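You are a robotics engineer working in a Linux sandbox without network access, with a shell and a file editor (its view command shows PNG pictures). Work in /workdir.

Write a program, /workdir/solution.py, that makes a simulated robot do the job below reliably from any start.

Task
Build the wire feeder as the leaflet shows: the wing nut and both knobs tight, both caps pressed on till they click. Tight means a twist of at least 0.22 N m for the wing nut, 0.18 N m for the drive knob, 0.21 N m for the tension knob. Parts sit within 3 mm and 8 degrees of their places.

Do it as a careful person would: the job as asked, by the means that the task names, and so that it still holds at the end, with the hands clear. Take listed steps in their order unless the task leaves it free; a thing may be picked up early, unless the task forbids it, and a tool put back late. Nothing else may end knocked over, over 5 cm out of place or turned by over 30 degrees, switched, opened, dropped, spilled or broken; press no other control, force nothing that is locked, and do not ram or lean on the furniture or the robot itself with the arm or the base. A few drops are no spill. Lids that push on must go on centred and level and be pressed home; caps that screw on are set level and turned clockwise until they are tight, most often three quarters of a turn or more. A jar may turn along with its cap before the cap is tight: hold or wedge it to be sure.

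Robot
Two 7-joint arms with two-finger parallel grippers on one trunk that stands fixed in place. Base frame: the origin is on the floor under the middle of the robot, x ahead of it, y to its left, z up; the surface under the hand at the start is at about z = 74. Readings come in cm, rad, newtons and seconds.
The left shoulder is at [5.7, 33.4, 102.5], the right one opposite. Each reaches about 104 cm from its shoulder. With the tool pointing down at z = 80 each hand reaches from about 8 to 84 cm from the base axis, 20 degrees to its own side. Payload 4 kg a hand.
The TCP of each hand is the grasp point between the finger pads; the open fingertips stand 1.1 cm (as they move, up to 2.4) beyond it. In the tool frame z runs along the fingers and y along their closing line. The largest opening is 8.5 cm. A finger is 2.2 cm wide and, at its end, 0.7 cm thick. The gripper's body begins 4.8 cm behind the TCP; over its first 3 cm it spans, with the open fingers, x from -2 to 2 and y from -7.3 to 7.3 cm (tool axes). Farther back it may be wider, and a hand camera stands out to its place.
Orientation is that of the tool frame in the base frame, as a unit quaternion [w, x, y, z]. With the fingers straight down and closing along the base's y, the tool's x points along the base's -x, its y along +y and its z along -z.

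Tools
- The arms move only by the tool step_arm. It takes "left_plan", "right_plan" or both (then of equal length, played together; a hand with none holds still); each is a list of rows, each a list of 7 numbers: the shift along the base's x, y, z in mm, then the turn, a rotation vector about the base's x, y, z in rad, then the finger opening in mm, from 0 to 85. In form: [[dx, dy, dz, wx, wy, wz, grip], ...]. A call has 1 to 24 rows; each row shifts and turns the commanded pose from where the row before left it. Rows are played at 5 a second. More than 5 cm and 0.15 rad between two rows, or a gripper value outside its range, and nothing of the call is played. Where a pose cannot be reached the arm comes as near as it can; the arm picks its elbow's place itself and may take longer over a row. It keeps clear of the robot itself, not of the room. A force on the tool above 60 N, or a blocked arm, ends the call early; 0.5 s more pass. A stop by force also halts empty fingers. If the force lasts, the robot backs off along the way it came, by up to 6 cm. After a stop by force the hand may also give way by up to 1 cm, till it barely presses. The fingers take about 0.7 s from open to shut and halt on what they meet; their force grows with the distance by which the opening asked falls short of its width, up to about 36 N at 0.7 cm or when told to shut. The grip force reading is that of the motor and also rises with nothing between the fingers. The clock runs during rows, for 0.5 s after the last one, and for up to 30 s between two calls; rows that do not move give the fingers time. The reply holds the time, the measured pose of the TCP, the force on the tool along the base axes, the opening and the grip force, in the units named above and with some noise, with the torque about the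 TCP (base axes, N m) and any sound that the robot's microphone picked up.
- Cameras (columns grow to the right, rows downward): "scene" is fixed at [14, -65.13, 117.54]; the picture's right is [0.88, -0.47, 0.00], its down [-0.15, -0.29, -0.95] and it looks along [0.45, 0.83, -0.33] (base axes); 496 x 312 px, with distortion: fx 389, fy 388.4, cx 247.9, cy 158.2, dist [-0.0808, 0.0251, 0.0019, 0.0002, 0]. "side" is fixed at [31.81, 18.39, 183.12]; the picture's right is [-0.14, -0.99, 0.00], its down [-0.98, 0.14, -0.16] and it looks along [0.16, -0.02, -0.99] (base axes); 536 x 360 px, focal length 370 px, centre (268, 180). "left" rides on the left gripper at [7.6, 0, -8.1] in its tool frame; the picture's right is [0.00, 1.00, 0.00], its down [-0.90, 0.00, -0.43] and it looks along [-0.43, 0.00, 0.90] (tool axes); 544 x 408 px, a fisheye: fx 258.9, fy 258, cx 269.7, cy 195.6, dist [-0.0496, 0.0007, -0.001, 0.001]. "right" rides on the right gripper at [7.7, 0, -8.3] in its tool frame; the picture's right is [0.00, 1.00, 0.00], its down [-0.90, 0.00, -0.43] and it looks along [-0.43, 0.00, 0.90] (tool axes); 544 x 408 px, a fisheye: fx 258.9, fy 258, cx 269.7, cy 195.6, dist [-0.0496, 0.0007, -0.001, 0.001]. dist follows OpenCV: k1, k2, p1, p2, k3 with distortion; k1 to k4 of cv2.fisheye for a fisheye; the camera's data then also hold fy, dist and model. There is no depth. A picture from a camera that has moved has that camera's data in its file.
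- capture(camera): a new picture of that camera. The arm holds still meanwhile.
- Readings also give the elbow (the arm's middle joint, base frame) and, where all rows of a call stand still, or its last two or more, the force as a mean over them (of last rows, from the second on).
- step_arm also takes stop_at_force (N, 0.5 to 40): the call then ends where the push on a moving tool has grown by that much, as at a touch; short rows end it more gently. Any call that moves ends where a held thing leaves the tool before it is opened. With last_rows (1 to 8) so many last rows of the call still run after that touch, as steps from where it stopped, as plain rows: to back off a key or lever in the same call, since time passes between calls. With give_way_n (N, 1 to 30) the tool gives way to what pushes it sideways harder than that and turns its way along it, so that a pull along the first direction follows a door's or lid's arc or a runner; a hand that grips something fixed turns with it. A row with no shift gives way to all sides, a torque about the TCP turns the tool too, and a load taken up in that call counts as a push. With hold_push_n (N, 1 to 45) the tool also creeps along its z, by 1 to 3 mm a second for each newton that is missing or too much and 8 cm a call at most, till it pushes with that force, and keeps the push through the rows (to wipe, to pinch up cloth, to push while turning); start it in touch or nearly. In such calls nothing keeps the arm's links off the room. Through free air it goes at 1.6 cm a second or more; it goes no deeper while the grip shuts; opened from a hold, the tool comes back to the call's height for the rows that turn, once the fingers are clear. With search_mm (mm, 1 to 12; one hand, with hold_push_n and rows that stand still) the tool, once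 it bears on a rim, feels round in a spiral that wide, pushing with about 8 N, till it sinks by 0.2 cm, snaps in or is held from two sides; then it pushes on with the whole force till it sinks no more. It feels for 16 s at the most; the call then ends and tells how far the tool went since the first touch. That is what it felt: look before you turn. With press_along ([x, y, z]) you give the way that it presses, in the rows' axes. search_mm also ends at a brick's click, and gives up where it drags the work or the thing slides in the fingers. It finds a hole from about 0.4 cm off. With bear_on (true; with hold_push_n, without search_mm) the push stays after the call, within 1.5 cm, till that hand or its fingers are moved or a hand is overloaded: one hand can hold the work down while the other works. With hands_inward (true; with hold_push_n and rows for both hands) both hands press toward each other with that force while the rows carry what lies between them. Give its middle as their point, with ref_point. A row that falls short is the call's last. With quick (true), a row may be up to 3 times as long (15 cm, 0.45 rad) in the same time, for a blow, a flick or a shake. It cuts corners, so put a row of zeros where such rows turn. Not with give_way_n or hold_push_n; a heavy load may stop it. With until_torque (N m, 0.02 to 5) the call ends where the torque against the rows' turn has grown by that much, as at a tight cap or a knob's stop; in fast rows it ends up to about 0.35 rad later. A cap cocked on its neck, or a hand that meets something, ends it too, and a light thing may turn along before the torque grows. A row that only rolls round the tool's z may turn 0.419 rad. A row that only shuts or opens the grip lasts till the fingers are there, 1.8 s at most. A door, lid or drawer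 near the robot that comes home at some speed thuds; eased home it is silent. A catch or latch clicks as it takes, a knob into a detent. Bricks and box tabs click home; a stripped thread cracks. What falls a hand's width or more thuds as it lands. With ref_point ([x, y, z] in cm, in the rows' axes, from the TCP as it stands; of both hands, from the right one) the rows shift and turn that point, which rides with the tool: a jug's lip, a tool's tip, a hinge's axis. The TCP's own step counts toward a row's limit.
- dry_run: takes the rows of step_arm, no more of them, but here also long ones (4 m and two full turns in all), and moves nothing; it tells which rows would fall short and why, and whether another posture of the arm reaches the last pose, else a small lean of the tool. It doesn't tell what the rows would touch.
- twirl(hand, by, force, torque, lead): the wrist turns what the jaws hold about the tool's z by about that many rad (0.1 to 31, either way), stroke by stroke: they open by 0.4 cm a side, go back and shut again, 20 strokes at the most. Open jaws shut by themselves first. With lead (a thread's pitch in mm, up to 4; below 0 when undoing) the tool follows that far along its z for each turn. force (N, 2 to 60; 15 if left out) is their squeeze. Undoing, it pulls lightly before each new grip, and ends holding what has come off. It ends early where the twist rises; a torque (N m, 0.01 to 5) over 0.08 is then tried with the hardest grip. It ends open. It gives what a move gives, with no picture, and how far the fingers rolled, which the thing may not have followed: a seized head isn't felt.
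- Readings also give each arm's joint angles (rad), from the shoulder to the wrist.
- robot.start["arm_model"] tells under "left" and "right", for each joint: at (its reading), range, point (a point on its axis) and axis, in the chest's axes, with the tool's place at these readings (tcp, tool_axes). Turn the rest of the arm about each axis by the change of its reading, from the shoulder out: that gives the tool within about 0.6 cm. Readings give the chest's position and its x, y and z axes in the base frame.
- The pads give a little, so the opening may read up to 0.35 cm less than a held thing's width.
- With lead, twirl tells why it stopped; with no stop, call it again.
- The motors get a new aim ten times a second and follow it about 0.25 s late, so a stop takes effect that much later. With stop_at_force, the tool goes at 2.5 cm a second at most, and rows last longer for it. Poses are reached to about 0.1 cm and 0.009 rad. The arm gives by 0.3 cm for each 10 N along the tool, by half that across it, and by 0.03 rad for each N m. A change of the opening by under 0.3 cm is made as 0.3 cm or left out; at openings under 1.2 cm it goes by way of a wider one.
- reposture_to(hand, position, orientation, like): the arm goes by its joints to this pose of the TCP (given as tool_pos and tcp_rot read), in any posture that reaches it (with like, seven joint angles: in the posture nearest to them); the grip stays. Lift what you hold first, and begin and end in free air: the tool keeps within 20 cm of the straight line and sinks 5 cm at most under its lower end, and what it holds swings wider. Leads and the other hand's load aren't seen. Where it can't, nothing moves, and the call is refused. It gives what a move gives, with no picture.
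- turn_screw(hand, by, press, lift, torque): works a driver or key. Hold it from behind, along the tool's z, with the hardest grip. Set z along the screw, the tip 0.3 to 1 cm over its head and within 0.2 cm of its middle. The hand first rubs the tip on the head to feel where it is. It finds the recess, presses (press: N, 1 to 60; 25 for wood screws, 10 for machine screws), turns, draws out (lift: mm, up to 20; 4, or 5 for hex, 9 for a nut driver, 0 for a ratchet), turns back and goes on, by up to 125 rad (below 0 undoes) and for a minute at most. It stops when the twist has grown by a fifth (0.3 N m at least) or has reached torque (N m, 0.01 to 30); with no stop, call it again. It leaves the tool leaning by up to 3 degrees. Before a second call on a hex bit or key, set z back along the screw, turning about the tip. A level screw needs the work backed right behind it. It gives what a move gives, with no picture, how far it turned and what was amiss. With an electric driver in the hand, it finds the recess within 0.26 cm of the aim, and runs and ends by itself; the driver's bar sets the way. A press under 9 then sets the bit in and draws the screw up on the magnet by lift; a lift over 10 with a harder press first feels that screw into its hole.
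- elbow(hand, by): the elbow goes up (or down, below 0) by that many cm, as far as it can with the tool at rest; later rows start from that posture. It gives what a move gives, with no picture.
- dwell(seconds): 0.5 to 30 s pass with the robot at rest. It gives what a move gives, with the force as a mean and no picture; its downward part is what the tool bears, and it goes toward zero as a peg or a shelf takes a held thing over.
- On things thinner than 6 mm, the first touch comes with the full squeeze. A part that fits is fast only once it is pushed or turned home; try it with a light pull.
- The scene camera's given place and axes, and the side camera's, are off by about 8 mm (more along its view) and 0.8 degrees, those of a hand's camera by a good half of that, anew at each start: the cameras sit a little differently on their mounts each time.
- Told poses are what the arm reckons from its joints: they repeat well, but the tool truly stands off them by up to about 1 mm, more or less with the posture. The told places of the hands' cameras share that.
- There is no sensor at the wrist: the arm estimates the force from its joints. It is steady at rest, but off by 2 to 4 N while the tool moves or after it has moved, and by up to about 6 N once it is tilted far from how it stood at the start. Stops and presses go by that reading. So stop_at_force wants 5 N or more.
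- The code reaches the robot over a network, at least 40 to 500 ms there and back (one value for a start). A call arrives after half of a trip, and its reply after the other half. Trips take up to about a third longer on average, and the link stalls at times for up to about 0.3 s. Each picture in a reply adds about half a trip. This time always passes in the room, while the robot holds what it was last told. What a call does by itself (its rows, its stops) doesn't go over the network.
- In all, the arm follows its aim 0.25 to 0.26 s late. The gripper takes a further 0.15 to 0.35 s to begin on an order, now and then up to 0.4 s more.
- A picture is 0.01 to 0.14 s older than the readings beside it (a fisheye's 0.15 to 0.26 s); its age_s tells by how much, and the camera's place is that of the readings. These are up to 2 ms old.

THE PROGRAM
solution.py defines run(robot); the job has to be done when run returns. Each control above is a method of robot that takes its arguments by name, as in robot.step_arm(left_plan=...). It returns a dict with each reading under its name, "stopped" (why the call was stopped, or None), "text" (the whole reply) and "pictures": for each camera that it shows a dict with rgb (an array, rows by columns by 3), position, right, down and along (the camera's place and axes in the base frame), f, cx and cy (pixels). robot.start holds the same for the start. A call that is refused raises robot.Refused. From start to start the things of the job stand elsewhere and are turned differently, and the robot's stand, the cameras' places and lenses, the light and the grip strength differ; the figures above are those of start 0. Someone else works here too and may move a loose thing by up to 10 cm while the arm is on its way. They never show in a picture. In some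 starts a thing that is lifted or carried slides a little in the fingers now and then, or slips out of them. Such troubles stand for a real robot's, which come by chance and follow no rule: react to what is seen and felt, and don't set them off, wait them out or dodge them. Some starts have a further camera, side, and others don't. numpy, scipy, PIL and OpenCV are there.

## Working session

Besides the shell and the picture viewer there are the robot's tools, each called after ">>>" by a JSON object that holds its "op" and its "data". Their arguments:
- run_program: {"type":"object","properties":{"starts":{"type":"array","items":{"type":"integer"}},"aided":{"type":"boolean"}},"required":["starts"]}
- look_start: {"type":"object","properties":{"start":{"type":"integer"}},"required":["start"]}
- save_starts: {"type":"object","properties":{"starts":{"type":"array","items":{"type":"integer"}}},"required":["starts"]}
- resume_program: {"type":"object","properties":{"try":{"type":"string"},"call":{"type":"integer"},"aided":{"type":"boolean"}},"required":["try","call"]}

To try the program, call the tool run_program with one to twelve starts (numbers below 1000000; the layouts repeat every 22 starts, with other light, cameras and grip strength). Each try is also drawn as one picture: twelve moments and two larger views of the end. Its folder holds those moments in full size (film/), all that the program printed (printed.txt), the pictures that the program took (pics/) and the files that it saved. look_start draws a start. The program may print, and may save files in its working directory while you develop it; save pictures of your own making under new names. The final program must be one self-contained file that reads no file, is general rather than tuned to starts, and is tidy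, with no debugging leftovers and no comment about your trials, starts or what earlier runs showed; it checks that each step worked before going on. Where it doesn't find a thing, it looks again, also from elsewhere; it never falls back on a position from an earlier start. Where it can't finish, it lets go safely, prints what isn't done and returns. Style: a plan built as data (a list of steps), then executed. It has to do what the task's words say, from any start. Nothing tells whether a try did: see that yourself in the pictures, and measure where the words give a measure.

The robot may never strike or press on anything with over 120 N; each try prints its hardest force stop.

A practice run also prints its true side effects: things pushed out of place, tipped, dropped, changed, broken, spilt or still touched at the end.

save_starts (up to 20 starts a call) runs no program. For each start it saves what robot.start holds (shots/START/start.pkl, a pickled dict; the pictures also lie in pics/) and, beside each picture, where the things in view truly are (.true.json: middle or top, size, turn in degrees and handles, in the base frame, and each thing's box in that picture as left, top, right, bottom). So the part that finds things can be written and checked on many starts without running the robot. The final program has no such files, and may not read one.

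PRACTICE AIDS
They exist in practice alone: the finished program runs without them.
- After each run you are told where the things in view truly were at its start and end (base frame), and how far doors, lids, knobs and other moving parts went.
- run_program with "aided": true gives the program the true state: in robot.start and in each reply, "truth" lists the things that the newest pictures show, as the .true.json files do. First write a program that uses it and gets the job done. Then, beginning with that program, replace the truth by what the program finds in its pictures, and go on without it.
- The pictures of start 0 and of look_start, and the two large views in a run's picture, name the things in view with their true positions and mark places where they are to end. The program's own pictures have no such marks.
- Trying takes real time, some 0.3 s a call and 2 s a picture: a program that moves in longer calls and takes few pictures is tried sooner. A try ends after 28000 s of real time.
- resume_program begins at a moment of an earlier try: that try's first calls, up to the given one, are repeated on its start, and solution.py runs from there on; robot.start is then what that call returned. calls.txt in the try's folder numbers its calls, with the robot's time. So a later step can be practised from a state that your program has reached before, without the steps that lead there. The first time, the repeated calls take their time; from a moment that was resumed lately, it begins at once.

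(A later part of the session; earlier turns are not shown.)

```bash
cd /workdir; cat src/d_bench.py src/e_hand.py
```

```text
# ---------------------------------------------------------------- the bench

CELL = 0.3            # of the map of the table
SURE = 0.3            # the least score at which a part counts as seen


def settled(part, pose):
    """The pose at which the part comes to rest on the table."""
    attitude = part.attitude_near(pose)
    return shift(*pose[:2, 3], TABLE) @ turn(z=heading(pose @ inverse(attitude))) @ attitude


def seated(step, view, feeder, others=()):
    """The best score and pose for the step's part on its pin."""
    poses = [feeder @ step.pose @ shift(z=z) @ turn(z=yaw) for z in np.arange(-0.1, step.loose + 0.35, 0.15)
             for yaw in (range(0, 180, 6) if step.part is WING_NUT else (0,))]
    return best_of((view.likeness(step.part, pose, others), pose) for pose in poses)


class Bench:
    """What is known of the table: the feeder, the loose and the fitted parts, and where it is bare."""

    def __init__(self):
        x, y = np.meshgrid(np.arange(12, 110, CELL), np.arange(-70, 70, CELL), indexing='ij')
        self.cells = np.dstack([x, y, np.full_like(x, TABLE)])
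        self.bare, self.once_bare = np.zeros((2, *x.shape), bool)
        self.gap = np.zeros(x.shape, np.float32)     # distance to what is neither bare nor known; below 0 within it
        self.front = 0.0                             # x of the table's near edge
        self.feeder = None
        self.loose, self.fitted = {}, {}
        self.met = set()                             # the parts that have been on the map
        self.doubts = Counter()                      # 1 for a part that may have tumbled, 2 if it may be anywhere
        self.misses = []                             # parts, and poses at which they could not be had

    def attitudes(self, part):
        """The ways in which the part may lie, each with a weight. The wing nut is the one that comes lying down."""
        level = part.attitudes if self.doubts[part] or part is WING_NUT else part.attitudes[:1]
        return [(1.0, attitude) for attitude in level] + [(0.8, lean) for lean in part.leanings if self.doubts[part] > 1]

    def trust(self, part, pose):
        """Less than 1 if the part could not be had at this place before, and still less if it was to lie like this."""
        near = [other for missed, other in self.misses if missed is part and length((other - pose)[:2, 3]) < 2.5]
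        return np.prod([0.65 if other[2, :3] @ pose[2, :3] > 0.9 else 0.85 for other in near])

    def cell_of(self, points):
        """Column and row in the map."""
        cell = (points[..., 1::-1] - self.cells[0, 0, 1::-1]) / CELL
        return cell.round().astype(np.int32).clip(0, np.array(self.bare.shape[::-1], np.int32) - 1)

    def taken(self, part, point):
        """Whether something else stood at this point while the part was elsewhere."""
        column, row = self.cell_of(point)
        return part in self.met and self.doubts[part] < 5 and not self.once_bare[row, column]

    def assembly(self, without=()):
        """Shapes and poses of the pins and of the fitted parts but those named."""
        fitted = [(part.shape, self.feeder @ seat) for part, seat in self.fitted.items() if part not in without]
        return [(PINS, self.feeder), *fitted]

    def bodies(self, without=()):
        """Shapes and poses of the housing, the pins and all parts but those named."""
        loose = [(part.shape, pose) for part, pose in self.loose.items() if part not in without]
        return [] if self.feeder is None else [(HOUSING, self.feeder), *self.assembly(without), *loose]

    def explain(self, view, without=()):
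        return view.among(self.feeder, self.bodies(without)[1:])

    def feeder_in(self, view, others=()):
        """The feeder's pose as this view shows it; it creeps a little as it is worked on."""
        others = [*self.assembly(), *others]
        pose = view.fit(TOP_PLATE, self.feeder, SLIDE + SPIN, others, reaches=(6, 3, 2, 1.5), stiffness=100)
        if view.clarity(TOP_PLATE, pose, others) < 0.45:
            raise Trouble('the feeder is not where it was')
        change = np.r_[(pose - self.feeder)[:3, 3], 0, 0, wrapped(heading(pose) - heading(self.feeder))]
        self.feeder = nudged(self.feeder, change / 2, self.feeder[:3, 3])
        return pose

    def find_feeder(self, views):
        """The rough pose of the top plate, which may be off by half a turn; None if it does not show."""
        votes = np.zeros(self.bare.shape)
        for view in views:
            pixel = view.project(self.cells + (0, 0, PLATE))
            tones = view.sample(view.tones, pixel)
            pale = (length(tones[..., :2]) < 0.17) & (tones[..., 2] > -0.25)
            votes += view.in_frame(pixel, FINGER_ROW) * np.where(pale, 1, -1)
        plate = cv2.morphologyEx((votes > 0).astype(np.uint8), cv2.MORPH_OPEN, np.ones((7, 7)))
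        found = []
        for contour in cv2.findContours(plate, cv2.RETR_EXTERNAL, cv2.CHAIN_APPROX_SIMPLE)[0]:
            corners = cv2.boxPoints(cv2.minAreaRect(contour))[:, ::-1] * CELL + self.cells[0, 0, :2]
            short, long = sorted(np.diff(corners[:3], axis=0), key=length)
            pose = shift(*corners.mean(0), TABLE + PLATE) @ turn(z=np.degrees(np.arctan2(long[1], long[0])))
            found.append((4 - length([length(long), length(short)] - TOP_PLATE.size[:2]), pose))
        margin, pose = best_of(found)
        return pose if margin > 0 else None

    def follow_feeder(self, views):
        """Finds the feeder again, wherever it has been pushed."""
        rough, found = self.find_feeder(views), []
        if rough is not None and abs(wrapped(heading(rough) - heading(self.feeder))) > 90:
            rough = rough @ turn(z=180)
        for pose in [self.feeder] if rough is None else [self.feeder, shift(z=(self.feeder - rough)[2, 3]) @ rough]:
            for view in 2 * views:
                pose = view.fit(TOP_PLATE, pose, SLIDE + SPIN, self.assembly(), reaches=(6, 3, 2), stiffness=3000)
            found.append((sum(view.clarity(TOP_PLATE, pose) for view in views), pose))
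        self.feeder = best_of(found)[1]

    def check_pin(self, step, views, least):
        """Notes the step's part as fitted if the nearest views show it on its pin with this score."""
        seat = self.feeder @ step.pose
        views = [view for view in views if view.in_frame(view.project(seat[:3, 3]), FINGER_ROW)]
        nearest = sorted(views, key=lambda view: length(view.eye - seat[:3, 3]))[:5]
        score = np.median([seated(step, view, self.feeder)[0] for view in nearest] or 0)
        if score * self.trust(step.part, seat) > least:
            self.loose.pop(step.part, None)
            self.fitted.setdefault(step.part, step.pose)

    def map(self, views, centre=None, radius=16):
        """Notes where these views show bare table and where something unknown."""
        area = np.ones_like(self.bare) if centre is None else length(self.cells[..., :2] - centre[:2]) < radius
        cells = self.cells[area]
        seen, bare = np.zeros((2, len(cells)), bool)
        for view in views:
            known = view.covered_by(self.bodies())
            pixel = view.project(cells)
            valid = view.in_frame(pixel, FINGER_ROW)
            column, row = pixel[valid].round().astype(int).T
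            seen[valid] |= ~known[row, column]
            bare[valid] |= view.things[row, column] == 0
        self.bare[area] = bare | (self.bare[area] & ~seen)
        covered = np.zeros(self.bare.shape, np.uint8)
        for shape, pose in self.bodies():
            for solid in shape.solids:
                cv2.fillConvexPoly(covered, cv2.convexHull(self.cell_of(carried(pose, solid))), 1)
        self.bare |= cv2.dilate(covered, np.ones((5, 5))) > 0
        first = cv2.morphologyEx(self.bare.astype(np.uint8), cv2.MORPH_OPEN, np.ones((9, 9))).argmax(0)
        self.front = self.cells[int(np.median(first)), 0, 0]
        floor = np.arange(len(self.bare))[:, None] < np.minimum(first, np.median(first) + 10)
        other = cv2.morphologyEx((~self.bare & ~floor).astype(np.uint8), cv2.MORPH_OPEN, np.ones((3, 3)))
        self.gap = CELL * (cv2.distanceTransform(1 - other, cv2.DIST_L2, 5) - cv2.distanceTransform(other, cv2.DIST_L2, 5))
        self.once_bare |= (self.gap > 1.2) & ~floor
        self.met |= set(self.loose)

    def sight(self, views):
        """Finds the loose parts anew in these views: first those that stand free and upright, then the rest."""
        self.loose = {}
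        for doubt, kinds in ((0, [View.blobs]), (np.inf, [View.blobs, View.bulges])):
            parts = [part for part in PARTS if self.doubts[part] <= doubt and part not in self.fitted | self.loose]
            if parts:
                sightings = [found for view in map(self.explain, views) for kind in kinds for found in kind(view)]
                self.loose |= self.tell_apart(parts, sightings, views)

    def tell_apart(self, parts, sightings, views):
        """Gives the poses of those of the parts that are among the sightings."""
        patches = []
        for sighting in sorted(sightings, key=lambda sighting: -sighting[0].scale(sighting[1])):
            near = [patch for patch in patches if length(patch[0][1] - sighting[1]) < 1.2 + 0.3 * np.sqrt(patch[0][2])]
            if near:
                near[0].append(sighting)
            else:
                patches.append([sighting])
        results = [[self.recognise(part, patch, views) for patch in patches] for part in parts]
        scores = np.array([[score for score, _ in row] for row in results])
        return {parts[i]: results[i][j][1] for i, j in zip(*linear_sum_assignment(-scores)) if scores[i, j]}

    def recognise(self, part, patch, views):
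        """The best score and pose for the part as the thing that these sightings show."""
        doubt, spot = self.doubts[part], patch[0][1]
        areas = np.array([0.08 if doubt > 1 else 0.2, 2]) * part.shape.size[:2].prod()
        alike = {view: spot for view, spot, area, tint in patch[::-1]
                 if areas[0] < area < areas[1] and tint_match(part, tint, doubt > 0) > 0.15}
        if not alike or ground_under(spot) > TABLE and not doubt or self.taken(part, spot):
            return 0.0, None
        first, *others = [*reversed(alike), *sorted(views, key=lambda view: length(view.eye - spot))]
        others = [view for view in dict.fromkeys(others) if view is not first and (view in alike or view.shows(spot))]
        results = [(weight, *self.agreed(part, attitude, first, alike[first], others[:3]))
                   for weight, attitude in self.attitudes(part)]
        return best_of((weight * score * self.trust(part, pose), pose) for weight, score, pose in results
                       if weight * score > 0.8 * SURE and not self.taken(part, part.middle(pose)))

    @staticmethod
    def agreed(part, attitude, view, spot, others):
        """Score and pose of the part in this attitude from one view, checked in the others."""
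        score, pose = view.match(part, spot, attitude, 0.8 + 0.15 * part.shape.size[0])
        if score < 0.5 * SURE or not others:
            return 0.8 * score, pose
        scores = []
        for other in others:
            again = other.fit(part.shape, pose, SLIDE, other.screens(part, pose), reaches=(4, 2, 1.5))
            scores.append(other.score(part, again) / (1 + (length(again[:3, 3] - pose[:3, 3]) / 0.5) ** 2))
        return (score + np.mean(scores)) / 2, pose

    def columns(self, without):
        """Each known solid as an upright column: its middle, radius, side planes and top."""
        for shape, pose in self.bodies(without):
            for solid in shape.solids:
                points = carried(pose, solid)
                middle = points[:, :2].mean(0)
                yield middle, length(points[:, :2] - middle).max(), ConvexHull(points[:, :2]).equations, points[:, 2].max()


class Room:
    """A snapshot of the bench that tells how near points come to the things on it."""

    def __init__(self, bench, without=()):
        self.bench, self.columns = bench, list(bench.columns(without))

    def neighbours(self, points, within):
        """For each thing: the points' level distances from it and their heights over it."""
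        cell = self.bench.cell_of(points)
        gap = self.bench.gap[cell[:, 1], cell[:, 0]]
        yield gap, points[:, 2] - TABLE - np.clip(3.5 - 2.2 * gap, 3.5, 15)      # the wider, the taller it may be
        low, high = points[:, :2].min(0) - within, points[:, :2].max(0) + within
        for middle, radius, sides, top in self.columns:
            if (middle + radius > low).all() and (middle - radius < high).all():
                near = points[length(points[:, :2] - middle) < radius + within]
                yield (near[:, :2] @ sides[:, :2].T + sides[:, 2]).max(1), near[:, 2] - top

    def clearance(self, points, enough):
        """The least level distance to anything that is as high as the points."""
        if points[:, 2].min() < TABLE:
            return -1.0
        return min(distance[height < 0.1].min(initial=enough) for distance, height in self.neighbours(points, enough))

    def lift(self, points, margin):
        """How far the points have to rise to pass over everything with this margin."""
        lowest = min(height[distance < margin].min(initial=np.inf) for distance, height in self.neighbours(points, margin))
        return margin - min(lowest, points[:, 2].min() - TABLE)



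# ---------------------------------------------------------------- the hands
#
# A stance is the TCP's x, y and z, the tool's yaw, and its pitch: the lean of the fingers toward that yaw.

WRIST, REACH = 31.0, 73.0     # from the TCP back to the wrist, and from the shoulder out to the wrist
MID_YAW = 140                 # of the left hand, with its wrist in the middle of its range
TURNING_RANGE = 60.0          # the hand changes its yaw no farther than this from the shoulder
CRUISE = 4.0                  # the least height over the table at which anything travels
MARGIN = 2.5                  # kept from all things on the way


def tool_pose(stance):
    return shift(*stance[:3]) @ turn(z=stance[3]) @ turn(y=180 - stance[4])


def stance_of(pose, near):
    """The stance for this pose of the tool, with the yaw that is nearest to the given one."""
    yaw = near + wrapped(heading(pose) - near)
    forward = pose[0, 2] * np.cos(np.radians(yaw)) + pose[1, 2] * np.sin(np.radians(yaw))
    return np.array([*pose[:3, 3], yaw, np.degrees(np.arctan2(forward, -pose[2, 2]))])


def raised(stance, height):
    return stance + (0, 0, height, 0, 0)


def between(stances, step, angle):
    """The way through these stances in steps no longer than this, without the first stance."""
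    way = []
    for start, end in zip(stances, stances[1:]):
        count = int(max(length((end - start)[:3]) / step, length((end - start)[3:]) / angle)) + 1
        way += list(np.linspace(start, end, count + 1)[1:])
    return way


class Hand:
    """One arm with its gripper and camera."""

    def __init__(self, robot, side):
        self.robot, self.side, self.sign = robot, side, 1 if side == 'left' else -1
        self.shoulder = np.array([6, 33 * self.sign, 102.5])
        self.mount = np.zeros(6)
        self.load = None            # the part in the fingers, and its pose in the tool frame
        self.clicked = False
        self.note(robot.start)
        self.aim = self.pose        # the pose that the arm has been told to take
        self.opening = min(self.width, 8.5)

    def note(self, reply):
        """Takes in the readings of a reply; gives the reason why the call was stopped, if it was."""
        w, x, y, z = reply[f'{self.side}_tcp_rot']
        self.pose = shift(*reply[f'{self.side}_tool_pos'])
        self.pose[:3, :3] = Rotation.from_quat([x, y, z, w]).as_matrix()
        self.stance = stance_of(self.pose, self.sign * 62 * (2.6 - reply[f'{self.side}_joint angles'][6]))
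        self.width, self.twist = reply[f'{self.side}_width'], reply[f'{self.side}_wrist_torque'][2]
        self.clicked |= 'heard: ' in reply['text'] and any(word in reply['text'] for word in ('snap', 'click'))
        return reply['stopped']

    def look(self):
        picture = self.robot.capture(camera=self.side)['pictures'][self.side]
        return View(picture, self.pose, self.width, self.mount)

    def stance_for(self, pose):
        return stance_of(pose, MID_YAW * self.sign)

    def stretch(self, stance):
        """From the shoulder to the wrist."""
        yaw, pitch = np.radians(stance[3:])
        fingers = np.array([np.sin(pitch) * np.cos(yaw), np.sin(pitch) * np.sin(yaw), -np.cos(pitch)])
        return stance[:3] - WRIST * fingers - self.shoulder

    def effort(self, stance, reserve=0.0):
        """How awkward the stance is; infinite if it is out of reach."""
        stretch = length(self.stretch(raised(stance, 4))) / (REACH - 0.3 - reserve)
        wound = abs(stance[3] * self.sign - MID_YAW) / (145 - 5 * reserve)
        if max(stretch, wound) > 1 or not -60 < stance[4] < 40.1:
            return np.inf
        return 2 * stretch ** 12 + wound ** 4 + abs(stance[4]) / 12

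    def reachable(self, stance):
        """The stance, drawn toward the shoulder as far as it is out of reach."""
        out = self.stretch(stance)
        excess = length(out[:2]) - np.sqrt(REACH ** 2 - out[2] ** 2)
        return stance - (*unit(out[:2]) * max(excess, 0), 0, 0, 0)

    def rows(self, way):
        poses = [self.aim, *(tool_pose(self.reachable(stance)) for stance in way)]
        return [[*map(float, 10 * (end - start)[:3, 3]),
                 *map(float, Rotation.from_matrix(end[:3, :3] @ start[:3, :3].T).as_rotvec()), 10.0 * self.opening]
                for start, end in zip(poses, poses[1:])]

    def play(self, rows, **options):
        for first in range(0, len(rows), 24):
            batch = rows[first:first + 24]
            stopped = self.note(self.robot.step_arm(**{f'{self.side}_plan': batch}, **options))
            for row in batch:
                self.aim = nudged(self.aim, np.r_[np.divide(row[:3], 10), np.degrees(row[3:6])], self.aim[:3, 3])
            if stopped or 'hold_push_n' in options:
                self.aim = self.pose
            if self.load and (self.width < 0.5 or 'left the tool' in (stopped or '')):
                (part, _), self.load = self.load, None
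                raise Trouble(f'the {part.name} slipped out of the fingers')
            if stopped:
                return stopped

    def off_aim(self):
        """The shift and the turn from the pose that the arm was told to take to the one that it has."""
        twist = Rotation.from_matrix(self.pose[:3, :3] @ self.aim[:3, :3].T)
        return np.r_[(self.pose - self.aim)[:3, 3], twist.as_rotvec(degrees=True)]

    def rows_to(self, stances, step, angle):
        return self.rows(between([stance_of(self.aim, self.stance[3]), *stances], step, angle))

    def move(self, *stances, step=3.5):
        """Goes through these stances in free air, and waits till the arm is there."""
        stopped = self.play(self.rows_to(stances, step, 7.5))
        for wait in range(6):
            miss = self.off_aim()
            if stopped:
                break
            if length(miss[:3]) < 0.2 + 0.08 * wait and length(miss[3:]) < 1 + 0.3 * wait:
                self.aim = nudged(self.aim, (0.7 if wait else 0.3) * miss, self.aim[:3, 3])
                return
            if wait == 2 and length(miss[:3]) < 4:      # a push has left the arm's own aim elsewhere
                self.aim = self.pose
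                stopped = self.play(self.rows_to(stances[-1:], 1, 7.5))
            else:
                stopped = self.play(self.still(3))
        self.aim = self.pose
        raise Trouble(f'the {self.side} hand did not get to its place')

    def still(self, count=1):
        return [[0.0] * 6 + [10.0 * self.opening]] * count

    def settle(self, stance):
        """Goes to the stance as closely as the arm can."""
        for _ in range(3):
            self.move(stance, step=1.5)
            if length((self.stance - stance)[:3]) < 0.1 and abs(self.stance[3] - stance[3]) < 0.4:
                break

    def lower(self, stance, force, step=0.4):
        """Goes to the stance, but no farther than to a touch; gives the height that is left."""
        self.play(self.rows_to([stance], step, 3), stop_at_force=force)
        return self.stance[2] - stance[2]

    def push(self, force, rows=4, **options):
        down = {'press_along': [0, 0, -1]} if abs(self.stance[4]) > 3 else {}
        return self.play(self.still(rows), hold_push_n=force, **down, **options)

    def grip(self, opening):
        self.opening = float(np.clip(opening, 0, 8.5))
        self.play(self.still())

    def roll(self, stance_at, yaw, step, **options):
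        """Turns to this yaw through the stances that the function gives; tells whether it was stopped."""
        start = stance_of(self.aim, self.stance[3])[3]
        return bool(self.play(self.rows(map(stance_at, np.linspace(start, yaw, int(abs(yaw - start) / step) + 2))), **options))

    def creep(self, stance_at, yaw, step, limit):
        """Turns clockwise toward this yaw with a pause after each step; tells whether the twist rose to the limit."""
        for goal in np.linspace(self.stance[3], yaw, int((self.stance[3] - yaw) / step) + 2)[1:]:
            if self.roll(stance_at, goal, 7.5) or self.twist > limit:
                return True
        return False

    def pulled_in(self, stance):
        out = stance[:2] - self.shoulder[:2]
        return np.array([*self.shoulder[:2] + out * min(1, TURNING_RANGE / length(out)), stance[2], stance[3], 0])

    def route(self, start, goal):
        """The stances to pass, but for their heights."""
        if length((goal - start)[:2]) < 6 and length((goal - start)[3:]) < 25:
            return [start, goal]
        return [start, self.pulled_in(start), self.pulled_in(goal), goal]

    def can_visit(self, *stances):
        """Whether the arm can go to these stances, one after the other."""
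        way = [self.stance]
        for goal in stances:
            start = way[-1]
            way += [np.array([*s[:2], max(s[2], TABLE + 16), *s[3:]]) for s in self.route(start, goal)[1:-1]] + [goal]
        text = self.robot.dry_run(**{f'{self.side}_plan': self.rows(between(way, 100, 100))[:24]})['text']
        return 'fall short' not in text

    def travel(self, goal, room):
        """Goes to the goal over all that is in the way; a part is carried as low as that allows."""
        way = np.array([self.stance, *between(self.route(self.stance, goal), 2, 7)])
        points = hand_points(round(max(self.opening, self.width), 1))
        if self.load:
            points = np.vstack([points, carried(self.load[1], self.load[0].shape.corners)])
        safe = []
        for stance in way:
            placed = carried(tool_pose(stance), points)
            safe.append(stance[2] + max(room.lift(placed, MARGIN), TABLE + CRUISE - placed[:, 2].min()))
        safe = maximum_filter1d(safe, 5)
        arch = np.minimum(np.maximum.accumulate(safe), np.maximum.accumulate(safe[::-1])[::-1])
        way[:, 2] = arch if self.load else np.maximum(arch, np.linspace(way[0, 2], goal[2], len(way)))
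        if way[0, 2] > self.stance[2] + 0.5:
            self.move(way[0], step=2)
        self.move(*way[1:], step=2.5 if self.load else 4)
        if abs(way[-1, 2] - goal[2]) > 0.1:
            self.move(goal, step=2)
```

```bash
cd /workdir; cat src/f_plan.py
```

```text
# ---------------------------------------------------------------- the plan

@dataclass(frozen=True)
class Step:
    """One part to be fitted. Heights are those of its underside over the top plate."""
    part: Part
    at: tuple             # its place on the top plate
    seat: float           # where it ends
    rim: float            # where it meets the top of its pin
    loose: float = 0.0    # how far over its seat it comes to rest before it is tightened or pressed
    lead: float = 0.0     # of its thread, if it has one
    torque: float = 0.0
    clicks: bool = False
    twists: tuple = ()    # turns to try if it will not go on
    pitches: tuple = (0, 10, -10, 20, -20)     # of the hand that fits it

    @property
    def pose(self):
        return shift(*self.at, self.seat)


SQUARE_HOLE = (5, -5, 10, -10, 15, -15, 20, -20, 26, -26, 32, -32, 38, -38, 44)
PLAN = [
    Step(DISC, SPINDLE, seat=0.0, rim=11.2, pitches=(28, -28)),
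    Step(SPOOL, SPINDLE, seat=1.0, rim=11.2),
    Step(WASHER, SPINDLE, seat=6.8, rim=11.2),
    Step(SPRING, SPINDLE, seat=7.8, rim=11.2),
    Step(WING_NUT, SPINDLE, seat=9.77, rim=11.2, loose=0.78, lead=0.125, torque=0.22, pitches=(0,)),
    Step(INLET, INLET_PEG, seat=0.0, rim=0.85, twists=(3, -3)),
    Step(OUTLET, OUTLET_PEG, seat=0.0, rim=0.85, twists=(3, -3)),
    Step(SPACER, SHAFT, seat=0.0, rim=3.3),
    Step(ROLL, SHAFT, seat=1.0, rim=3.3, twists=SQUARE_HOLE),
    Step(DRIVE_KNOB, SHAFT, seat=2.2, rim=3.3, loose=0.65, lead=0.1, torque=0.18),
    Step(ARM, STUD, seat=0.0, rim=2.4, twists=(0.7, -0.7, 1.4, -1.4)),
    Step(ROLLER, ROLLER_PIN, seat=1.0, rim=3.0),
    Step(PIVOT_CAP, PIVOT_PIN, seat=1.0, rim=1.9, loose=0.1, clicks=True),
    Step(ROLLER_CAP, ROLLER_PIN, seat=2.2, rim=3.0, loose=0.1, clicks=True),
    Step(TENSION_KNOB, STUD, seat=1.0, rim=2.4, loose=0.75, lead=0.125, torque=0.21),
]

# Stances from which the left hand looks over the table; the right one's are mirrored.
FIRST_LOOKS = [(47, 36, 98, 10, 0), (47, 12, 98, 0, 0), (63, 12, 98, 10, 0), (63, 36, 98, 10, 0),
               (69, 36, 97, 180, -12), (69, 12, 97, 180, -12)]
MORE_LOOKS = [(66, 44, 96, 90, 0), (66, 20, 96, 90, 0), (44, 44, 96, 90, 0), (44, 20, 96, 90, 0), (50, 0, 96, 90, 0),
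              (38, 8, 96, 0, 0), (38, 30, 96, 0, 0), (50, 8, 96, 270, 0), (62, 32, 96, 270, 0), (42, 32, 96, 270, 0)]
PARK = (36, 42, 102, 40, 0)


# ---------------------------------------------------------------- choosing grips

OPEN, RELEASE = 1.4, 0.7      # how much wider than a part the fingers open, to take it and to let it go
HOVER = 7.0                   # height over a grip from which the part is looked at
TIGHT, ROOMY = 0.3, 1.0       # the least clearance of the hand, and one that is ample
PITCHES = (0, 10, -10, 20, -20, 30, -30, 40, -40)
BACK, FORTH = -57, 33         # the pitches between which the hand swings to stand a part up


@dataclass(frozen=True, eq=False)
class Grip:
    """A way to hold a part that rests in some attitude."""
    hold: Hold
    yaw: float
    pitch: float
    aside: float
    attitude: np.ndarray
    rough: bool = False       # it only serves to get the part out of a cramped place

    @cached_property
    def pose(self):
        """Of the tool, in the part's frame. The pads' lower corners are at the hold's height."""
        corner = np.copysign(1.1, self.pitch)
        lean = shift(x=self.aside - corner * max(0, 1 - abs(self.pitch) / self.hold.steep)) @ turn(y=180 - self.pitch)
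        place = shift(*self.hold.at, self.hold.tip) @ turn(z=self.yaw)
        return inverse(self.attitude) @ place @ lean @ shift(-corner, 0, -fingertip(self.hold.width))

    @property
    def spare(self):
        return RELEASE if self.rough else OPEN


@dataclass(eq=False)
class Move:
    """A hand holds a part by a grip and sets it at a target: its seat or a place on the table."""
    step: Step
    hand: Hand
    grip: Grip
    target: np.ndarray
    cost: float
    seats: bool = False
    then: 'Move' = None       # follows at once, with the grip shifted while the part lies between the fingers


def grips_on(holds, pitches, attitude=np.eye(4), rough=False):
    return [Grip(hold, yaw, pitch, aside, attitude, rough) for pitch in pitches for hold in holds for yaw in hold.yaws
            for aside in hold.asides + (0.6, -0.6) * rough]


def tilt_of(attitude):
    return np.degrees(np.arccos(np.clip(attitude[2, 2], -1, 1)))


def holds_across(part, attitude):
    """The hold along y across the widest place of the part, if the fingers can take it there."""
    corners = carried(attitude, part.shape.corners)
    low, high = (corners[abs(corners[:, 1] - y) < 0.02].mean(0) for y in (corners[:, 1].min(), corners[:, 1].max()))
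    x, y, z = (low + high) / 2
    hold = Hold(round(high[1] - low[1], 1), max(0.13, z - 0.8), ALONG_Y, (x, y))
    if part is WING_NUT and z < 0.9:      # a wing may touch the table
        hold = replace(hold, tip=0.05, steep=30)
    return [hold] if hold.width < 7 and abs(high[0] - low[0]) < 1.5 else []


def grips_across(part, attitude, yaws, pitches, rough=False):
    attitudes = [turn(z=yaw) @ attitude for yaw in yaws]
    return [grip for each in attitudes for grip in grips_on(holds_across(part, each), pitches, each, rough)]


def swing_of(grip):
    """How far the hand can tip the part up."""
    return min(tilt_of(grip.attitude), grip.pitch - BACK if grip.yaw == 0 else FORTH - grip.pitch)


def swung(part, grip, angle):
    """The held part, tipped up by this angle and lowered till it or the fingers are about to touch."""
    attitude = part.resting(turn(y=angle) @ grip.attitude)
    lowest = carried(attitude @ grip.pose, hand_points(grip.hold.width))[:, 2].min()
    return shift(z=max(0, 0.12 - lowest)) @ attitude


class Planner:
    """Finds the moves that bring a step's part toward its seat."""

    def __init__(self, hands, bench, step, rng, whim):
        self.hands, self.bench, self.step, self.part = hands, bench, step, step.part
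        self.room = Room(bench, without=[step.part])
        self.rng, self.whim = rng, whim      # after a failure, chance has a say in the choice
        self.clearances = {}

    def cost(self, hand, pose, grip, spare, reserve=0.0):
        """Of going down to this grip on the part at this pose, with the fingers that much wider than the part."""
        tool, width = pose @ grip.pose, grip.hold.width
        effort = hand.effort(hand.stance_for(tool), reserve) if abs(tool[2, 1]) < 0.1 else np.inf
        if effort == np.inf:
            return effort
        key = (*tool[:3].round(2).ravel() + 0.0, width, spare)
        if key not in self.clearances:
            points = np.vstack([hand_points(width), hand_points(round(width + spare, 1))])
            self.clearances[key] = self.room.clearance(carried(tool, points), ROOMY)
        clearance = self.clearances[key]
        return effort + 8 * (ROOMY - clearance) if clearance >= (0.05 if grip.rough else TIGHT) else np.inf

    def picks(self, pose, grips, reserve=0.0):
        """The hands and grips that can take the part at this pose, with their costs; the best come first."""
        picks = [(self.cost(hand, pose, grip, grip.spare + reserve / 2, reserve) + abs(grip.aside), hand, grip)
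                 for grip in grips for hand in self.hands]
        return sorted((pick for pick in picks if pick[0] < np.inf), key=lambda pick: pick[0])

    def moves(self, picks, targets, seats=False):
        """The moves that can be made of these picks and targets; the best come first."""
        spare = RELEASE if seats else OPEN
        moves = [Move(self.step, hand, grip, target, cost + self.cost(hand, target, grip, spare), seats)
                 for cost, hand, grip in picks for target in targets]
        possible = [move for move in moves if move.cost < np.inf]
        return sorted(possible, key=lambda move: move.cost + self.whim * self.rng.random())

    def fittings(self, pose, reserve=0.0):
        """The moves from this pose straight to the seat."""
        seat = self.bench.feeder @ self.step.pose @ shift(z=self.step.loose)
        targets = [seat @ turn(z=yaw) for yaw in range(0, 360, self.part.period or 15)]
        grips = grips_on(self.part.holds[:1], self.step.pitches)
        moves = self.moves(self.picks(pose, grips, reserve), targets, seats=True)
        high = max(0, self.step.rim - self.step.seat - 3)
        return [m for m in moves if m.hand.effort(raised(m.hand.stance_for(m.target @ m.grip.pose), high)) < np.inf]

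    def turnings(self):
        """The hands and grips that can turn the part on its thread, each with the yaw up to which it has room;
        the best come first."""
        place, found = shift(*(self.bench.feeder @ self.step.pose)[:3, 3]), []
        for hand, pitch in product(self.hands, self.step.pitches):
            yaws = MID_YAW * hand.sign + np.arange(-110, 111, 10)
            grips = [Grip(self.part.holds[0], yaw, pitch, 0, np.eye(4)) for yaw in yaws]
            for free, run in groupby(grips, lambda grip: self.cost(hand, place, grip, OPEN, reserve=-0.5) < np.inf):
                run = list(run)
                if free and len(run) > 6:
                    cost = 8 * abs(pitch) - 10 * len(run) + 50 * self.whim * self.rng.random()
                    found.append((cost, hand, run[0], run[-1].yaw))
        return [way[1:] for way in sorted(found, key=lambda way: way[0])]

    def pressings(self):
        """The hands and grips with which the shut fingertips can press on the part; the best come first."""
        pose = shift(*(self.bench.feeder @ self.step.pose)[:3, 3])
        grips = grips_on([Hold(0.0, self.part.shape.corners[:, 2].max())], self.step.pitches)
        ways = [(self.cost(hand, pose, grip, 0.0), hand, grip) for grip in grips for hand in self.hands]
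        return [way[1:] for way in sorted(ways, key=lambda way: way[0]) if way[0] < np.inf]

    def free_places(self, attitude, near):
        """Poses for the part on bare table, for each spot a list of them; the nearest spots come first."""
        spots = np.mgrid[self.bench.front + 10:76:2.5, -42:45:2.5].reshape(2, -1).T
        spots = spots[np.argsort(length(spots - near[:2]) + 10 * self.whim * self.rng.random(len(spots)))]
        centred = shift(*-self.part.middle(attitude)[:2], TABLE + 0.01) @ attitude
        points = np.vstack(self.part.shape.skins)[::3]
        for spot in spots:
            if self.room.clearance(np.array([[*spot, TABLE]]), 4) > 3:
                poses = [shift(*spot) @ turn(z=yaw) @ centred for yaw in range(0, 360, 15)]
                yield [pose for pose in poses if self.room.clearance(carried(pose, points), 3) > 2.5]

    def stagings(self, picks, attitude, near, on_the_way=()):
        """Moves to places on the table from which the part can go to its seat, and where the hand also has
        room for the attitudes and grips that it passes on the way."""
        for places in islice(self.free_places(attitude, near), 150 if picks else 0):
            verdicts = {}
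            for move in self.moves(picks, places):
                place = move.target @ inverse(attitude)
                if any(self.cost(move.hand, place @ at, grip, RELEASE) == np.inf for at, grip in on_the_way):
                    continue
                key = id(move.target) if self.part.period in (180, 360) else 0
                if key not in verdicts:
                    verdicts[key] = bool(self.fittings(settled(self.part, move.target), reserve=2))
                if verdicts[key]:
                    yield move
                    break

    def rightings(self, pose):
        """Moves that stand the part up: in one swing where the first grip allows that, else with a second grip."""
        part, lying = self.part, self.part.attitude_of(pose)
        tilt = tilt_of(lying)
        yaws = range(0, 360, 90 if part.period else 30) if tilt > 170 else (0,)
        picks = self.picks(pose, grips_across(part, lying, yaws, (*PITCHES, -50)))
        for pick in picks:
            if tilt - swing_of(pick[2]) < 15:
                yield from islice(self.stagings([pick], swung(part, pick[2], swing_of(pick[2])), pose[:3, 3]), 3)
        for cost, hand, grip in picks:
            if tilt - swing_of(grip) > 90:
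                continue
            halfway = swung(part, grip, tilt - 90)
            level = part.resting(halfway)
            second = Grip(*holds_across(part, level), grip.yaw, FORTH - 8 if grip.yaw == 0 else BACK + 7, 0, level)
            last, passed = swung(part, second, swing_of(second)), [(halfway, grip), (level, second)]
            for move in islice(self.stagings([(cost, hand, second)], last, pose[:3, 3], passed), 3):
                yield Move(self.step, hand, grip, move.target @ inverse(last) @ halfway, cost, then=move)

    def advances(self, pose):
        """Moves to the seat, or to where the part stands upright and can go there."""
        if tilt_of(pose) < 10:
            yield from self.fittings(pose)[:8]
        else:
            yield from self.rightings(pose)
        yield from self.stagings(self.picks(pose, grips_on(self.part.holds, PITCHES))[:24], np.eye(4), pose[:3, 3])

    def removals(self, near):
        """Moves that take the part, however it can be had, to a free place and leave it lying as it does."""
        part, pose = self.part, self.bench.loose[self.part]
        lying = part.attitude_of(pose)
        grips = grips_on(part.holds, PITCHES, rough=True)
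        if tilt_of(pose) > 10 or part.period:
            grips += grips_across(part, lying, range(0, 180, 15), PITCHES, rough=True)
        picks = self.picks(pose, grips)[:24]
        for places in islice(self.free_places(lying, near), 0, 100 if picks else 0, 5):
            for move in self.moves(picks, places)[:3]:
                if any(self.advances(settled(part, move.target))):
                    yield move

    def options(self):
        """The moves that may come next; the best come first. The last ones take a neighbour out of the way."""
        pose = self.bench.loose[self.part]
        yield from islice(self.advances(pose), 20)
        yield from islice(self.removals(pose[:3, 3]), 10)
        away = {step: step.part.middle(self.bench.loose[step.part]) - self.part.middle(pose)
                for step in PLAN if step.part in self.bench.loose and step is not self.step}
        for step in sorted(away, key=lambda step: length(away[step])):
            if length(away[step]) < 6 + step.part.shape.size[0] / 2:
                planner = Planner(self.hands, self.bench, step, self.rng, self.whim)
                yield from islice(planner.removals(pose[:3, 3] + 18 * unit(away[step])), 3)
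```

```bash
cd /workdir; cat src/g_build.py
```

```text
# ---------------------------------------------------------------- building

ATTEMPTS = 10
WING_LAG = 27     # the wings trail the pads by this angle as the nut is turned


class Builder:
    def __init__(self, robot):
        self.robot, self.bench = robot, Bench()
        self.hands = [Hand(robot, side) for side in ('left', 'right')]
        self.rng, self.whim = np.random.default_rng(0), 0.0
        self.move = None        # for which a part was last taken
        self.turns = 0.0        # that the part of this step has been given

    def planner(self, step):
        return Planner(self.hands, self.bench, step, self.rng, self.whim)

    def make_way(self, hand):
        for other in self.hands:
            if other is not hand:
                self.park(other)

    def travel(self, hand, goal):
        self.make_way(hand)
        hand.travel(goal, Room(self.bench))

    def park(self, hand):
        goal = np.multiply(PARK, (1, hand.sign, 1, hand.sign, 1))
        if length((hand.stance - goal)[:3]) > 2:
            hand.travel(goal, Room(self.bench))

    # ---- finding things

    def tour(self, hand, stances):
        views = []
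        hand.grip(8.5)
        for stance in stances:
            self.travel(hand, np.multiply(stance, (1, hand.sign, 1, hand.sign, 1), dtype=float))
            views.append(hand.look())
        return views

    @staticmethod
    def looks_round(hand, feeder):
        x, y = hand.pulled_in(np.array([*feeder[:3, 3], 0, 0]))[:2]
        return [(x, y * hand.sign, 96, yaw, 0) for yaw in (270, 180, 90, 0)]

    def calibrate(self, seen):
        """Finds the feeder, and with its help how each camera sits."""
        rough = self.bench.find_feeder([view for views in seen.values() for view in views])
        if rough is None:
            return
        feeders = []
        for hand in reversed(self.hands):
            views = seen[hand] + self.tour(hand, self.looks_round(hand, rough))
            hand.mount, feeder, misfit = calibrate(views, rough)
            if misfit > 1:
                return
            for view in views:
                view.mounted(hand.mount)
            feeders += [(sum(view.clarity(PINS, pose) for view in views[-4:]), pose)
                        for pose in (feeder, feeder @ turn(z=180))]
        self.bench.feeder = best_of(feeders)[1]

    def survey(self, step, rounds=1):
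        """Looks over the table in so many rounds, and in more as long as the step's part has not shown."""
        bench, part, seen = self.bench, step.part, {hand: [] for hand in self.hands}
        for number, looks in enumerate((FIRST_LOOKS, None, MORE_LOOKS), 1):
            for hand in self.hands:
                if looks or bench.feeder is not None:
                    seen[hand] += self.tour(hand, looks or self.looks_round(hand, bench.feeder))
            views = [view for views in seen.values() for view in views]
            if bench.feeder is None:
                self.calibrate(seen)
            elif number < 3:
                bench.follow_feeder(views)
            if bench.feeder is not None and number >= min(rounds, 3):
                bench.sight(views)
                if part in bench.met:
                    bench.check_pin(step, views, 1.45 * SURE if number < 3 or part in bench.loose else SURE)
                bench.map(views)
                if part in bench.loose or part in bench.fitted:
                    return
                bench.doubts[part] += 1
        raise Trouble(f'the {"feeder" if bench.feeder is None else part.name} was not found')

    def locate(self, hand, part):
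        """Looks at the loose part from close by; tells whether it lies about as it was thought to."""
        bench = self.bench
        view, known = bench.explain(hand.look(), [part]), bench.loose.pop(part)
        matches = [(weight, *view.match(part, part.middle(known), attitude, 2.0 if bench.doubts[part] else 1.5))
                   for weight, attitude in bench.attitudes(part)]
        least = SURE if part.foot(known) < TABLE + 0.5 else 0.7 * SURE      # the feeder is a busy background
        _, pose = best_of((score * bench.trust(part, pose) * (1 if length(pose[2] - known[2]) < 0.25 else 0.9 * weight), pose)
                          for weight, score, pose in matches if weight * score > least)
        if pose is None:
            bench.misses.append((part, known))
            raise Trouble(f'the {part.name} is not where it was')
        if abs(pose[2, 2]) > 0.99 and part.period:
            turns = range(0, 360, part.period)
            pose = min((pose @ turn(z=angle) for angle in turns), key=lambda turned: np.abs(turned - known).sum())
        elif abs(pose[2, 2]) > 0.99 and length(pose[2] - known[2]) < 0.25:
            pose = shift(*(pose - known)[:3, 3]) @ known
        bench.loose[part] = pose
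        bench.map([view], pose[:3, 3], radius=10)
        return length(carried(pose, part.shape.corners) - carried(known, part.shape.corners)).max() < 0.7

    # ---- moving parts

    def choose(self, step):
        """The best move that the arm can really make."""
        for move in self.planner(step).options():
            self.make_way(move.hand)
            poses = [self.bench.loose[move.step.part] @ move.grip.pose, move.target @ move.grip.pose]
            if move.then:
                poses += [move.target @ move.then.grip.pose, move.then.target @ move.then.grip.pose]
            if move.hand.can_visit(*map(move.hand.stance_for, poses)):
                return move
        raise Trouble(f'no way to take the {step.part.name} was found')

    def fetch(self, step):
        """Takes up the part so that it can be fitted; if need be, it is first set down at a better place."""
        for _ in range(10):
            move = self.choose(step)
            hand, part = move.hand, move.step.part
            hand.opening = move.grip.hold.width + OPEN
            self.travel(hand, raised(hand.stance_for(self.bench.loose[part] @ move.grip.pose), HOVER))
            if self.locate(hand, part) and self.take(move):
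                if move.seats:
                    return move
                self.put_down(move)
        raise Trouble(f'the {step.part.name} could not be taken up')

    def take(self, move):
        """Shuts the fingers on the part under the hand; tells whether they hold it well."""
        hand, grip, part = move.hand, move.grip, move.step.part
        pose = self.bench.loose[part]
        if self.planner(move.step).cost(hand, pose, grip, grip.spare) == np.inf:
            return False
        stance = stance_of(pose @ grip.pose, hand.stance[3])
        hand.opening = grip.hold.width + grip.spare
        hand.move(raised(stance, HOVER - 1))
        if hand.lower(stance, force=9, step=0.5) > 0.25:
            return self.back_off(hand, part)
        hand.settle(stance)
        hand.grip(0)
        held = inverse(hand.pose) @ pose
        good = max(0.6, grip.hold.width - (1.5 if grip.rough else 0.45)) < hand.width < grip.hold.width + 0.35
        if good and move.seats:
            view = self.bench.explain(hand.look(), [part])
            seen = self.held_pose(hand, view, part, held)
            held = held if seen is None and view.screens(part, pose) else seen
            good = held is not None and abs(hand.width - grip.hold.width) < 0.22
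            good = good and abs((held @ grip.pose)[0, 3]) < (0.15 if move.step.lead else 0.3)
        if not good:
            return self.back_off(hand, part, grip.hold.width + grip.spare)
        hand.load, self.move = (part, held), move
        del self.bench.loose[part]
        return True

    def back_off(self, hand, part, opening=0.0):
        """Leaves a part that the fingers may have disturbed."""
        empty = hand.width < 0.3
        hand.grip(max(opening, hand.opening))
        hand.move(raised(hand.stance, 3), step=1)
        self.bench.misses.append((part, self.bench.loose[part]))
        if empty:
            raise Trouble(f'the fingers did not find the {part.name}')
        self.bench.doubts[part] = max(1, self.bench.doubts[part])
        self.whim += 0.5
        return False

    @staticmethod
    def held_pose(hand, view, part, expected):
        """The pose in the tool frame at which the view shows the held part; None if it does not."""
        freedoms = SLIDE + SPIN if part in (ROLL, WING_NUT) else SLIDE
        twisted = [hand.pose @ expected @ turn(z=angle) for angle in (range(-24, 25, 12) if SPIN[0] in freedoms else (0,))]
        starts = [hand.pose @ expected, *view.search(part.shape, twisted, 0.8)]
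        fits = [view.fit(part.shape, pose, freedoms) for pose in starts]
        score, pose = best_of((view.likeness(part, pose), pose) for pose in fits)
        if score < 0.7 * SURE:
            return None
        if part.holds[0].yaws is ALONG_Y:
            pose = pose @ turn(z=wrapped(heading(hand.pose) - heading(pose), 180))
        return inverse(hand.pose) @ pose

    def put_down(self, move):
        """Lowers the held part onto the table and leaves it there."""
        hand, (part, held) = move.hand, move.hand.load
        stance = hand.stance_for(move.target @ inverse(held))
        self.travel(hand, raised(stance, 4))
        if all(hand.lower(raised(stance, -0.3), force=6, step=0.3) > 1.5 for _ in range(2)):
            raise Trouble(f'the {part.name} met something as it was set down')
        if move.then and self.shift_grip(move.then):
            return self.put_down(move.then)
        self.let_go(hand, OPEN)
        self.bench.loose[part], self.bench.doubts[part] = settled(part, move.target), 1
        hand.move(raised(hand.stance, 3), step=1)

    def shift_grip(self, move):
        """Swings the hand about the lying part, with the fingers so close to it that it cannot roll away;
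        tells whether they hold it again."""
        hand, grip, (part, held) = move.hand, move.grip, move.hand.load
        pose = hand.pose @ held
        pose = shift(z=TABLE + grip.attitude[2, 3] - pose[2, 3]) @ pose
        self.let_go(hand, 0.3)
        hand.move(*(stance_of(pose @ replace(grip, pitch=pitch).pose, hand.stance[3])
                    for pitch in np.linspace(hand.stance[4], grip.pitch, 20)))
        hand.grip(0)
        if abs(hand.width - grip.hold.width) < 0.4:
            hand.load, self.move = (part, inverse(hand.pose) @ pose), move
        return bool(hand.load)

    @staticmethod
    def let_go(hand, extra):
        hand.load = None
        hand.grip(hand.width + extra)

    # ---- fitting parts

    def aim(self, step, move):
        """Brings the held part over its pin; gives the stance at which it will rest."""
        hand, (part, held) = move.hand, move.hand.load
        target = inverse(self.bench.feeder) @ move.target
        above = step.rim + 0.7 - target[2, 3]
        self.travel(hand, raised(hand.stance_for(move.target @ inverse(held)), above))
        view = hand.look()
        again = self.held_pose(hand, view, part, held)
        if again is None or length((again - held)[:3, 3]) > 0.45:
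            raise Trouble(f'the {part.name} has shifted in the fingers')
        held = shift(*0.35 * (held - again)[:3, 3]) @ again
        hand.load = part, held
        feeder = self.bench.feeder_in(view, [(part.shape, hand.pose @ held)])
        stance = stance_of(feeder @ target @ inverse(held), hand.stance[3])
        hand.settle(raised(stance, above - 0.3))
        return stance

    @staticmethod
    def insert(step, hand, stance):
        """Lowers the part over its pin; where it catches, the hand feels for the hole."""
        part, held = hand.load
        depth = step.rim - step.seat - step.loose

        def goes_down(over, slack=0.0):
            goal = np.array([*over[:2], stance[2] - 0.25, *twisted[3:]])
            return any(hand.lower(goal, force=7, step=0.3) < 0.25 + min(0.5, depth / 2) + slack for _ in range(2))

        for twist in (0, 0, *step.twists):
            twisted = stance_of(tool_pose(stance) @ held @ turn(z=twist) @ inverse(held), stance[3])
            if twist:
                hand.move(np.array([*twisted[:2], hand.stance[2] + 0.15, *twisted[3:]]))
            if goes_down(twisted):
                return
            sank = hand.push(8, rows=2, search_mm=4)
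            if goes_down(hand.stance, 0.3 if sank else 0.0):
                return
        raise Trouble(f'the {part.name} would not go on')

    def place(self, step):
        """Puts the part on its pin; gives the hand that did it."""
        move = self.fetch(step)
        hand = move.hand
        stance = self.aim(step, move)
        for each in self.hands:
            each.clicked = False
        self.insert(step, hand, stance)
        self.bench.fitted[step.part] = step.pose @ turn(z=heading(move.target) - heading(self.bench.feeder))
        self.let_go(hand, RELEASE)
        hand.move(raised(hand.stance, 5), step=1)
        return hand

    def on_pin(self, hand, step):
        """The pose at which the part shows on its pin, from where the hand is."""
        view = hand.look()
        score, pose = seated(step, view, self.bench.feeder_in(view))
        if score < 0.7 * SURE:
            del self.bench.fitted[step.part]
            raise Trouble(f'the {step.part.name} does not show on its pin')
        return pose

    def come_over(self, hand, step, grip):
        """Brings the hand over the part on its pin; gives the part's pose."""
        self.travel(hand, raised(hand.stance_for(shift(*(self.bench.feeder @ step.pose)[:3, 3]) @ grip.pose), 5))
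        return self.on_pin(hand, step)

    def tighten(self, step):
        """Turns the part clockwise, stroke by stroke, till it has three times borne well over the twist asked for."""
        part, ways = step.part, self.planner(step).turnings()
        if not ways:
            raise Trouble(f'no hand has room to turn the {part.name}')
        hand, grip, last_yaw = ways[0]
        hand.opening = wide = part.shape.size[0] + 1.2
        pose = self.come_over(hand, step, replace(grip, yaw=last_yaw - 30))
        top, expected = self.bench.feeder[2, 3] + step.seat + step.loose, step.loose / step.lead
        resists, proofs, fast = False, 0, 8 if grip.pitch else 20

        def stance_at(yaw):
            return stance_of(shift(*pose[:2, 3], top - step.lead * min(self.turns, expected)) @ replace(grip, yaw=yaw).pose, yaw)

        def first_yaw(across):
            """The wings have to lie along the pads."""
            return last_yaw - (last_yaw - across) % 180 if part is WING_NUT else last_yaw

        start = first_yaw(heading(pose) + 90)
        hand.move(raised(stance_at(start), 4))
        if hand.lower(stance_at(start), force=9) > 0.25:
            raise Trouble(f'the fingers did not get round the {part.name}')
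        for _ in range(int(360 * (expected + 3) / min(last_yaw - grip.yaw, 180)) + 20):
            hand.settle(stance_at(start))
            hand.grip(0)
            if hand.width < grip.hold.width - 0.4:
                self.bench.misses.append((part, self.bench.feeder @ self.bench.fitted.pop(part)))
                raise Trouble(f'the fingers did not get hold of the {part.name}')
            limit = step.torque * (1.85 if self.turns < expected + 1.5 else 1.4)      # weak fingers slip early
            if resists or self.turns > expected - 1.1:
                resists = hand.creep(stance_at, grip.yaw, 4 if part is WING_NUT else 7, limit)
            else:
                resists = hand.roll(stance_at, grip.yaw, fast, until_torque=0.45)
            self.turns += (start - hand.stance[3]) / 360
            twist = hand.twist
            hand.grip(wide)
            twist -= hand.twist         # the reading's offset stays the same while the arm is at rest
            proofs += twist > 0.75 * limit and self.turns > expected / 2
            if proofs == 3:
                self.bench.fitted[part] = step.pose @ turn(z=hand.stance[3] + 90 + WING_LAG - heading(self.bench.feeder))
                hand.move(raised(hand.stance, 5), step=1)
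                return hand
            start = first_yaw(hand.stance[3] + (WING_LAG / 2 if resists or proofs else 0))
            hand.roll(stance_at, start + 4, fast)
        raise Trouble(f'the {part.name} did not come tight')

    def press(self, step):
        """Presses the cap home with the shut fingertips."""
        ways = self.planner(step).pressings()
        if not ways:
            raise Trouble(f'no hand has room to press the {step.part.name}')
        hand, grip = ways[0]
        hand.opening = 3.0
        pose = self.come_over(hand, step, grip)
        on_top = hand.stance_for(shift(*pose[:2, 3], self.bench.feeder[2, 3] + step.seat) @ grip.pose)
        hand.grip(0)
        hand.settle(raised(on_top, 1.2))
        hand.lower(raised(on_top, -0.3), force=7, step=0.3)
        for force in (15, 22, 30, 38):
            hand.push(force)
            if any(hand.clicked for hand in self.hands):
                hand.move(raised(on_top, 5), step=1)
                hand.grip(3.0)
                return hand
        raise Trouble(f'the {step.part.name} did not click')

    # ---- carrying out the plan

    def lay_down(self, hand):
        """Sets the held part on the nearest free place."""
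        part, held = hand.load
        planner, attitude = self.planner(self.move.step), part.attitude_near(hand.pose @ held)
        for places in planner.free_places(attitude, hand.stance):
            for move in planner.moves([(0, hand, self.move.grip)], places):
                self.bench.misses.append((part, move.target))
                return self.put_down(move)
        raise Trouble(f'there is no place for the {part.name}')

    def recover(self):
        """Frees the hands of what they hold or touch, and lifts them straight up."""
        for hand in self.hands:
            if hand.load:
                hand.move(raised(hand.stance, 0.5))
                self.lay_down(hand)
            elif hand.opening < hand.width - 0.5:
                self.let_go(hand, RELEASE)
            hand.move(raised(hand.stance, np.clip(TABLE + 18 - hand.stance[2], 3, None) * (hand.stance[2] < TABLE + 26)))

    def carry_out(self, step):
        """Does the step and checks it, with several attempts; tells whether it is done."""
        bench, part, self.turns = self.bench, step.part, 0.0
        for attempt in range(ATTEMPTS):
            self.whim = 0.7 * min(attempt, 4)
            try:
                if attempt:
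                    self.recover()
                if attempt or part not in bench.loose:
                    self.survey(step, rounds=attempt)
                hand = None if part in bench.fitted else self.place(step)
                if step.lead:
                    hand = self.tighten(step)
                if step.clicks:
                    hand = self.press(step)
                if hand:
                    self.on_pin(hand, step)
                return True
            except (Trouble, self.robot.Refused) as trouble:
                print(trouble)
                bench.doubts[part] += 1
        return False

    def withdraw(self):
        """Takes both hands away, empty."""
        for _ in range(3):
            try:
                self.recover()
                for hand in self.hands:
                    self.park(hand)
                return
            except (Trouble, self.robot.Refused) as trouble:
                print(trouble)


def run(robot):
    builder = Builder(robot)
    for number, step in enumerate(PLAN):
        if not builder.carry_out(step):
            print('Not done:', ', '.join(step.part.name for step in PLAN[number:]))
            break
    builder.withdraw()
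```

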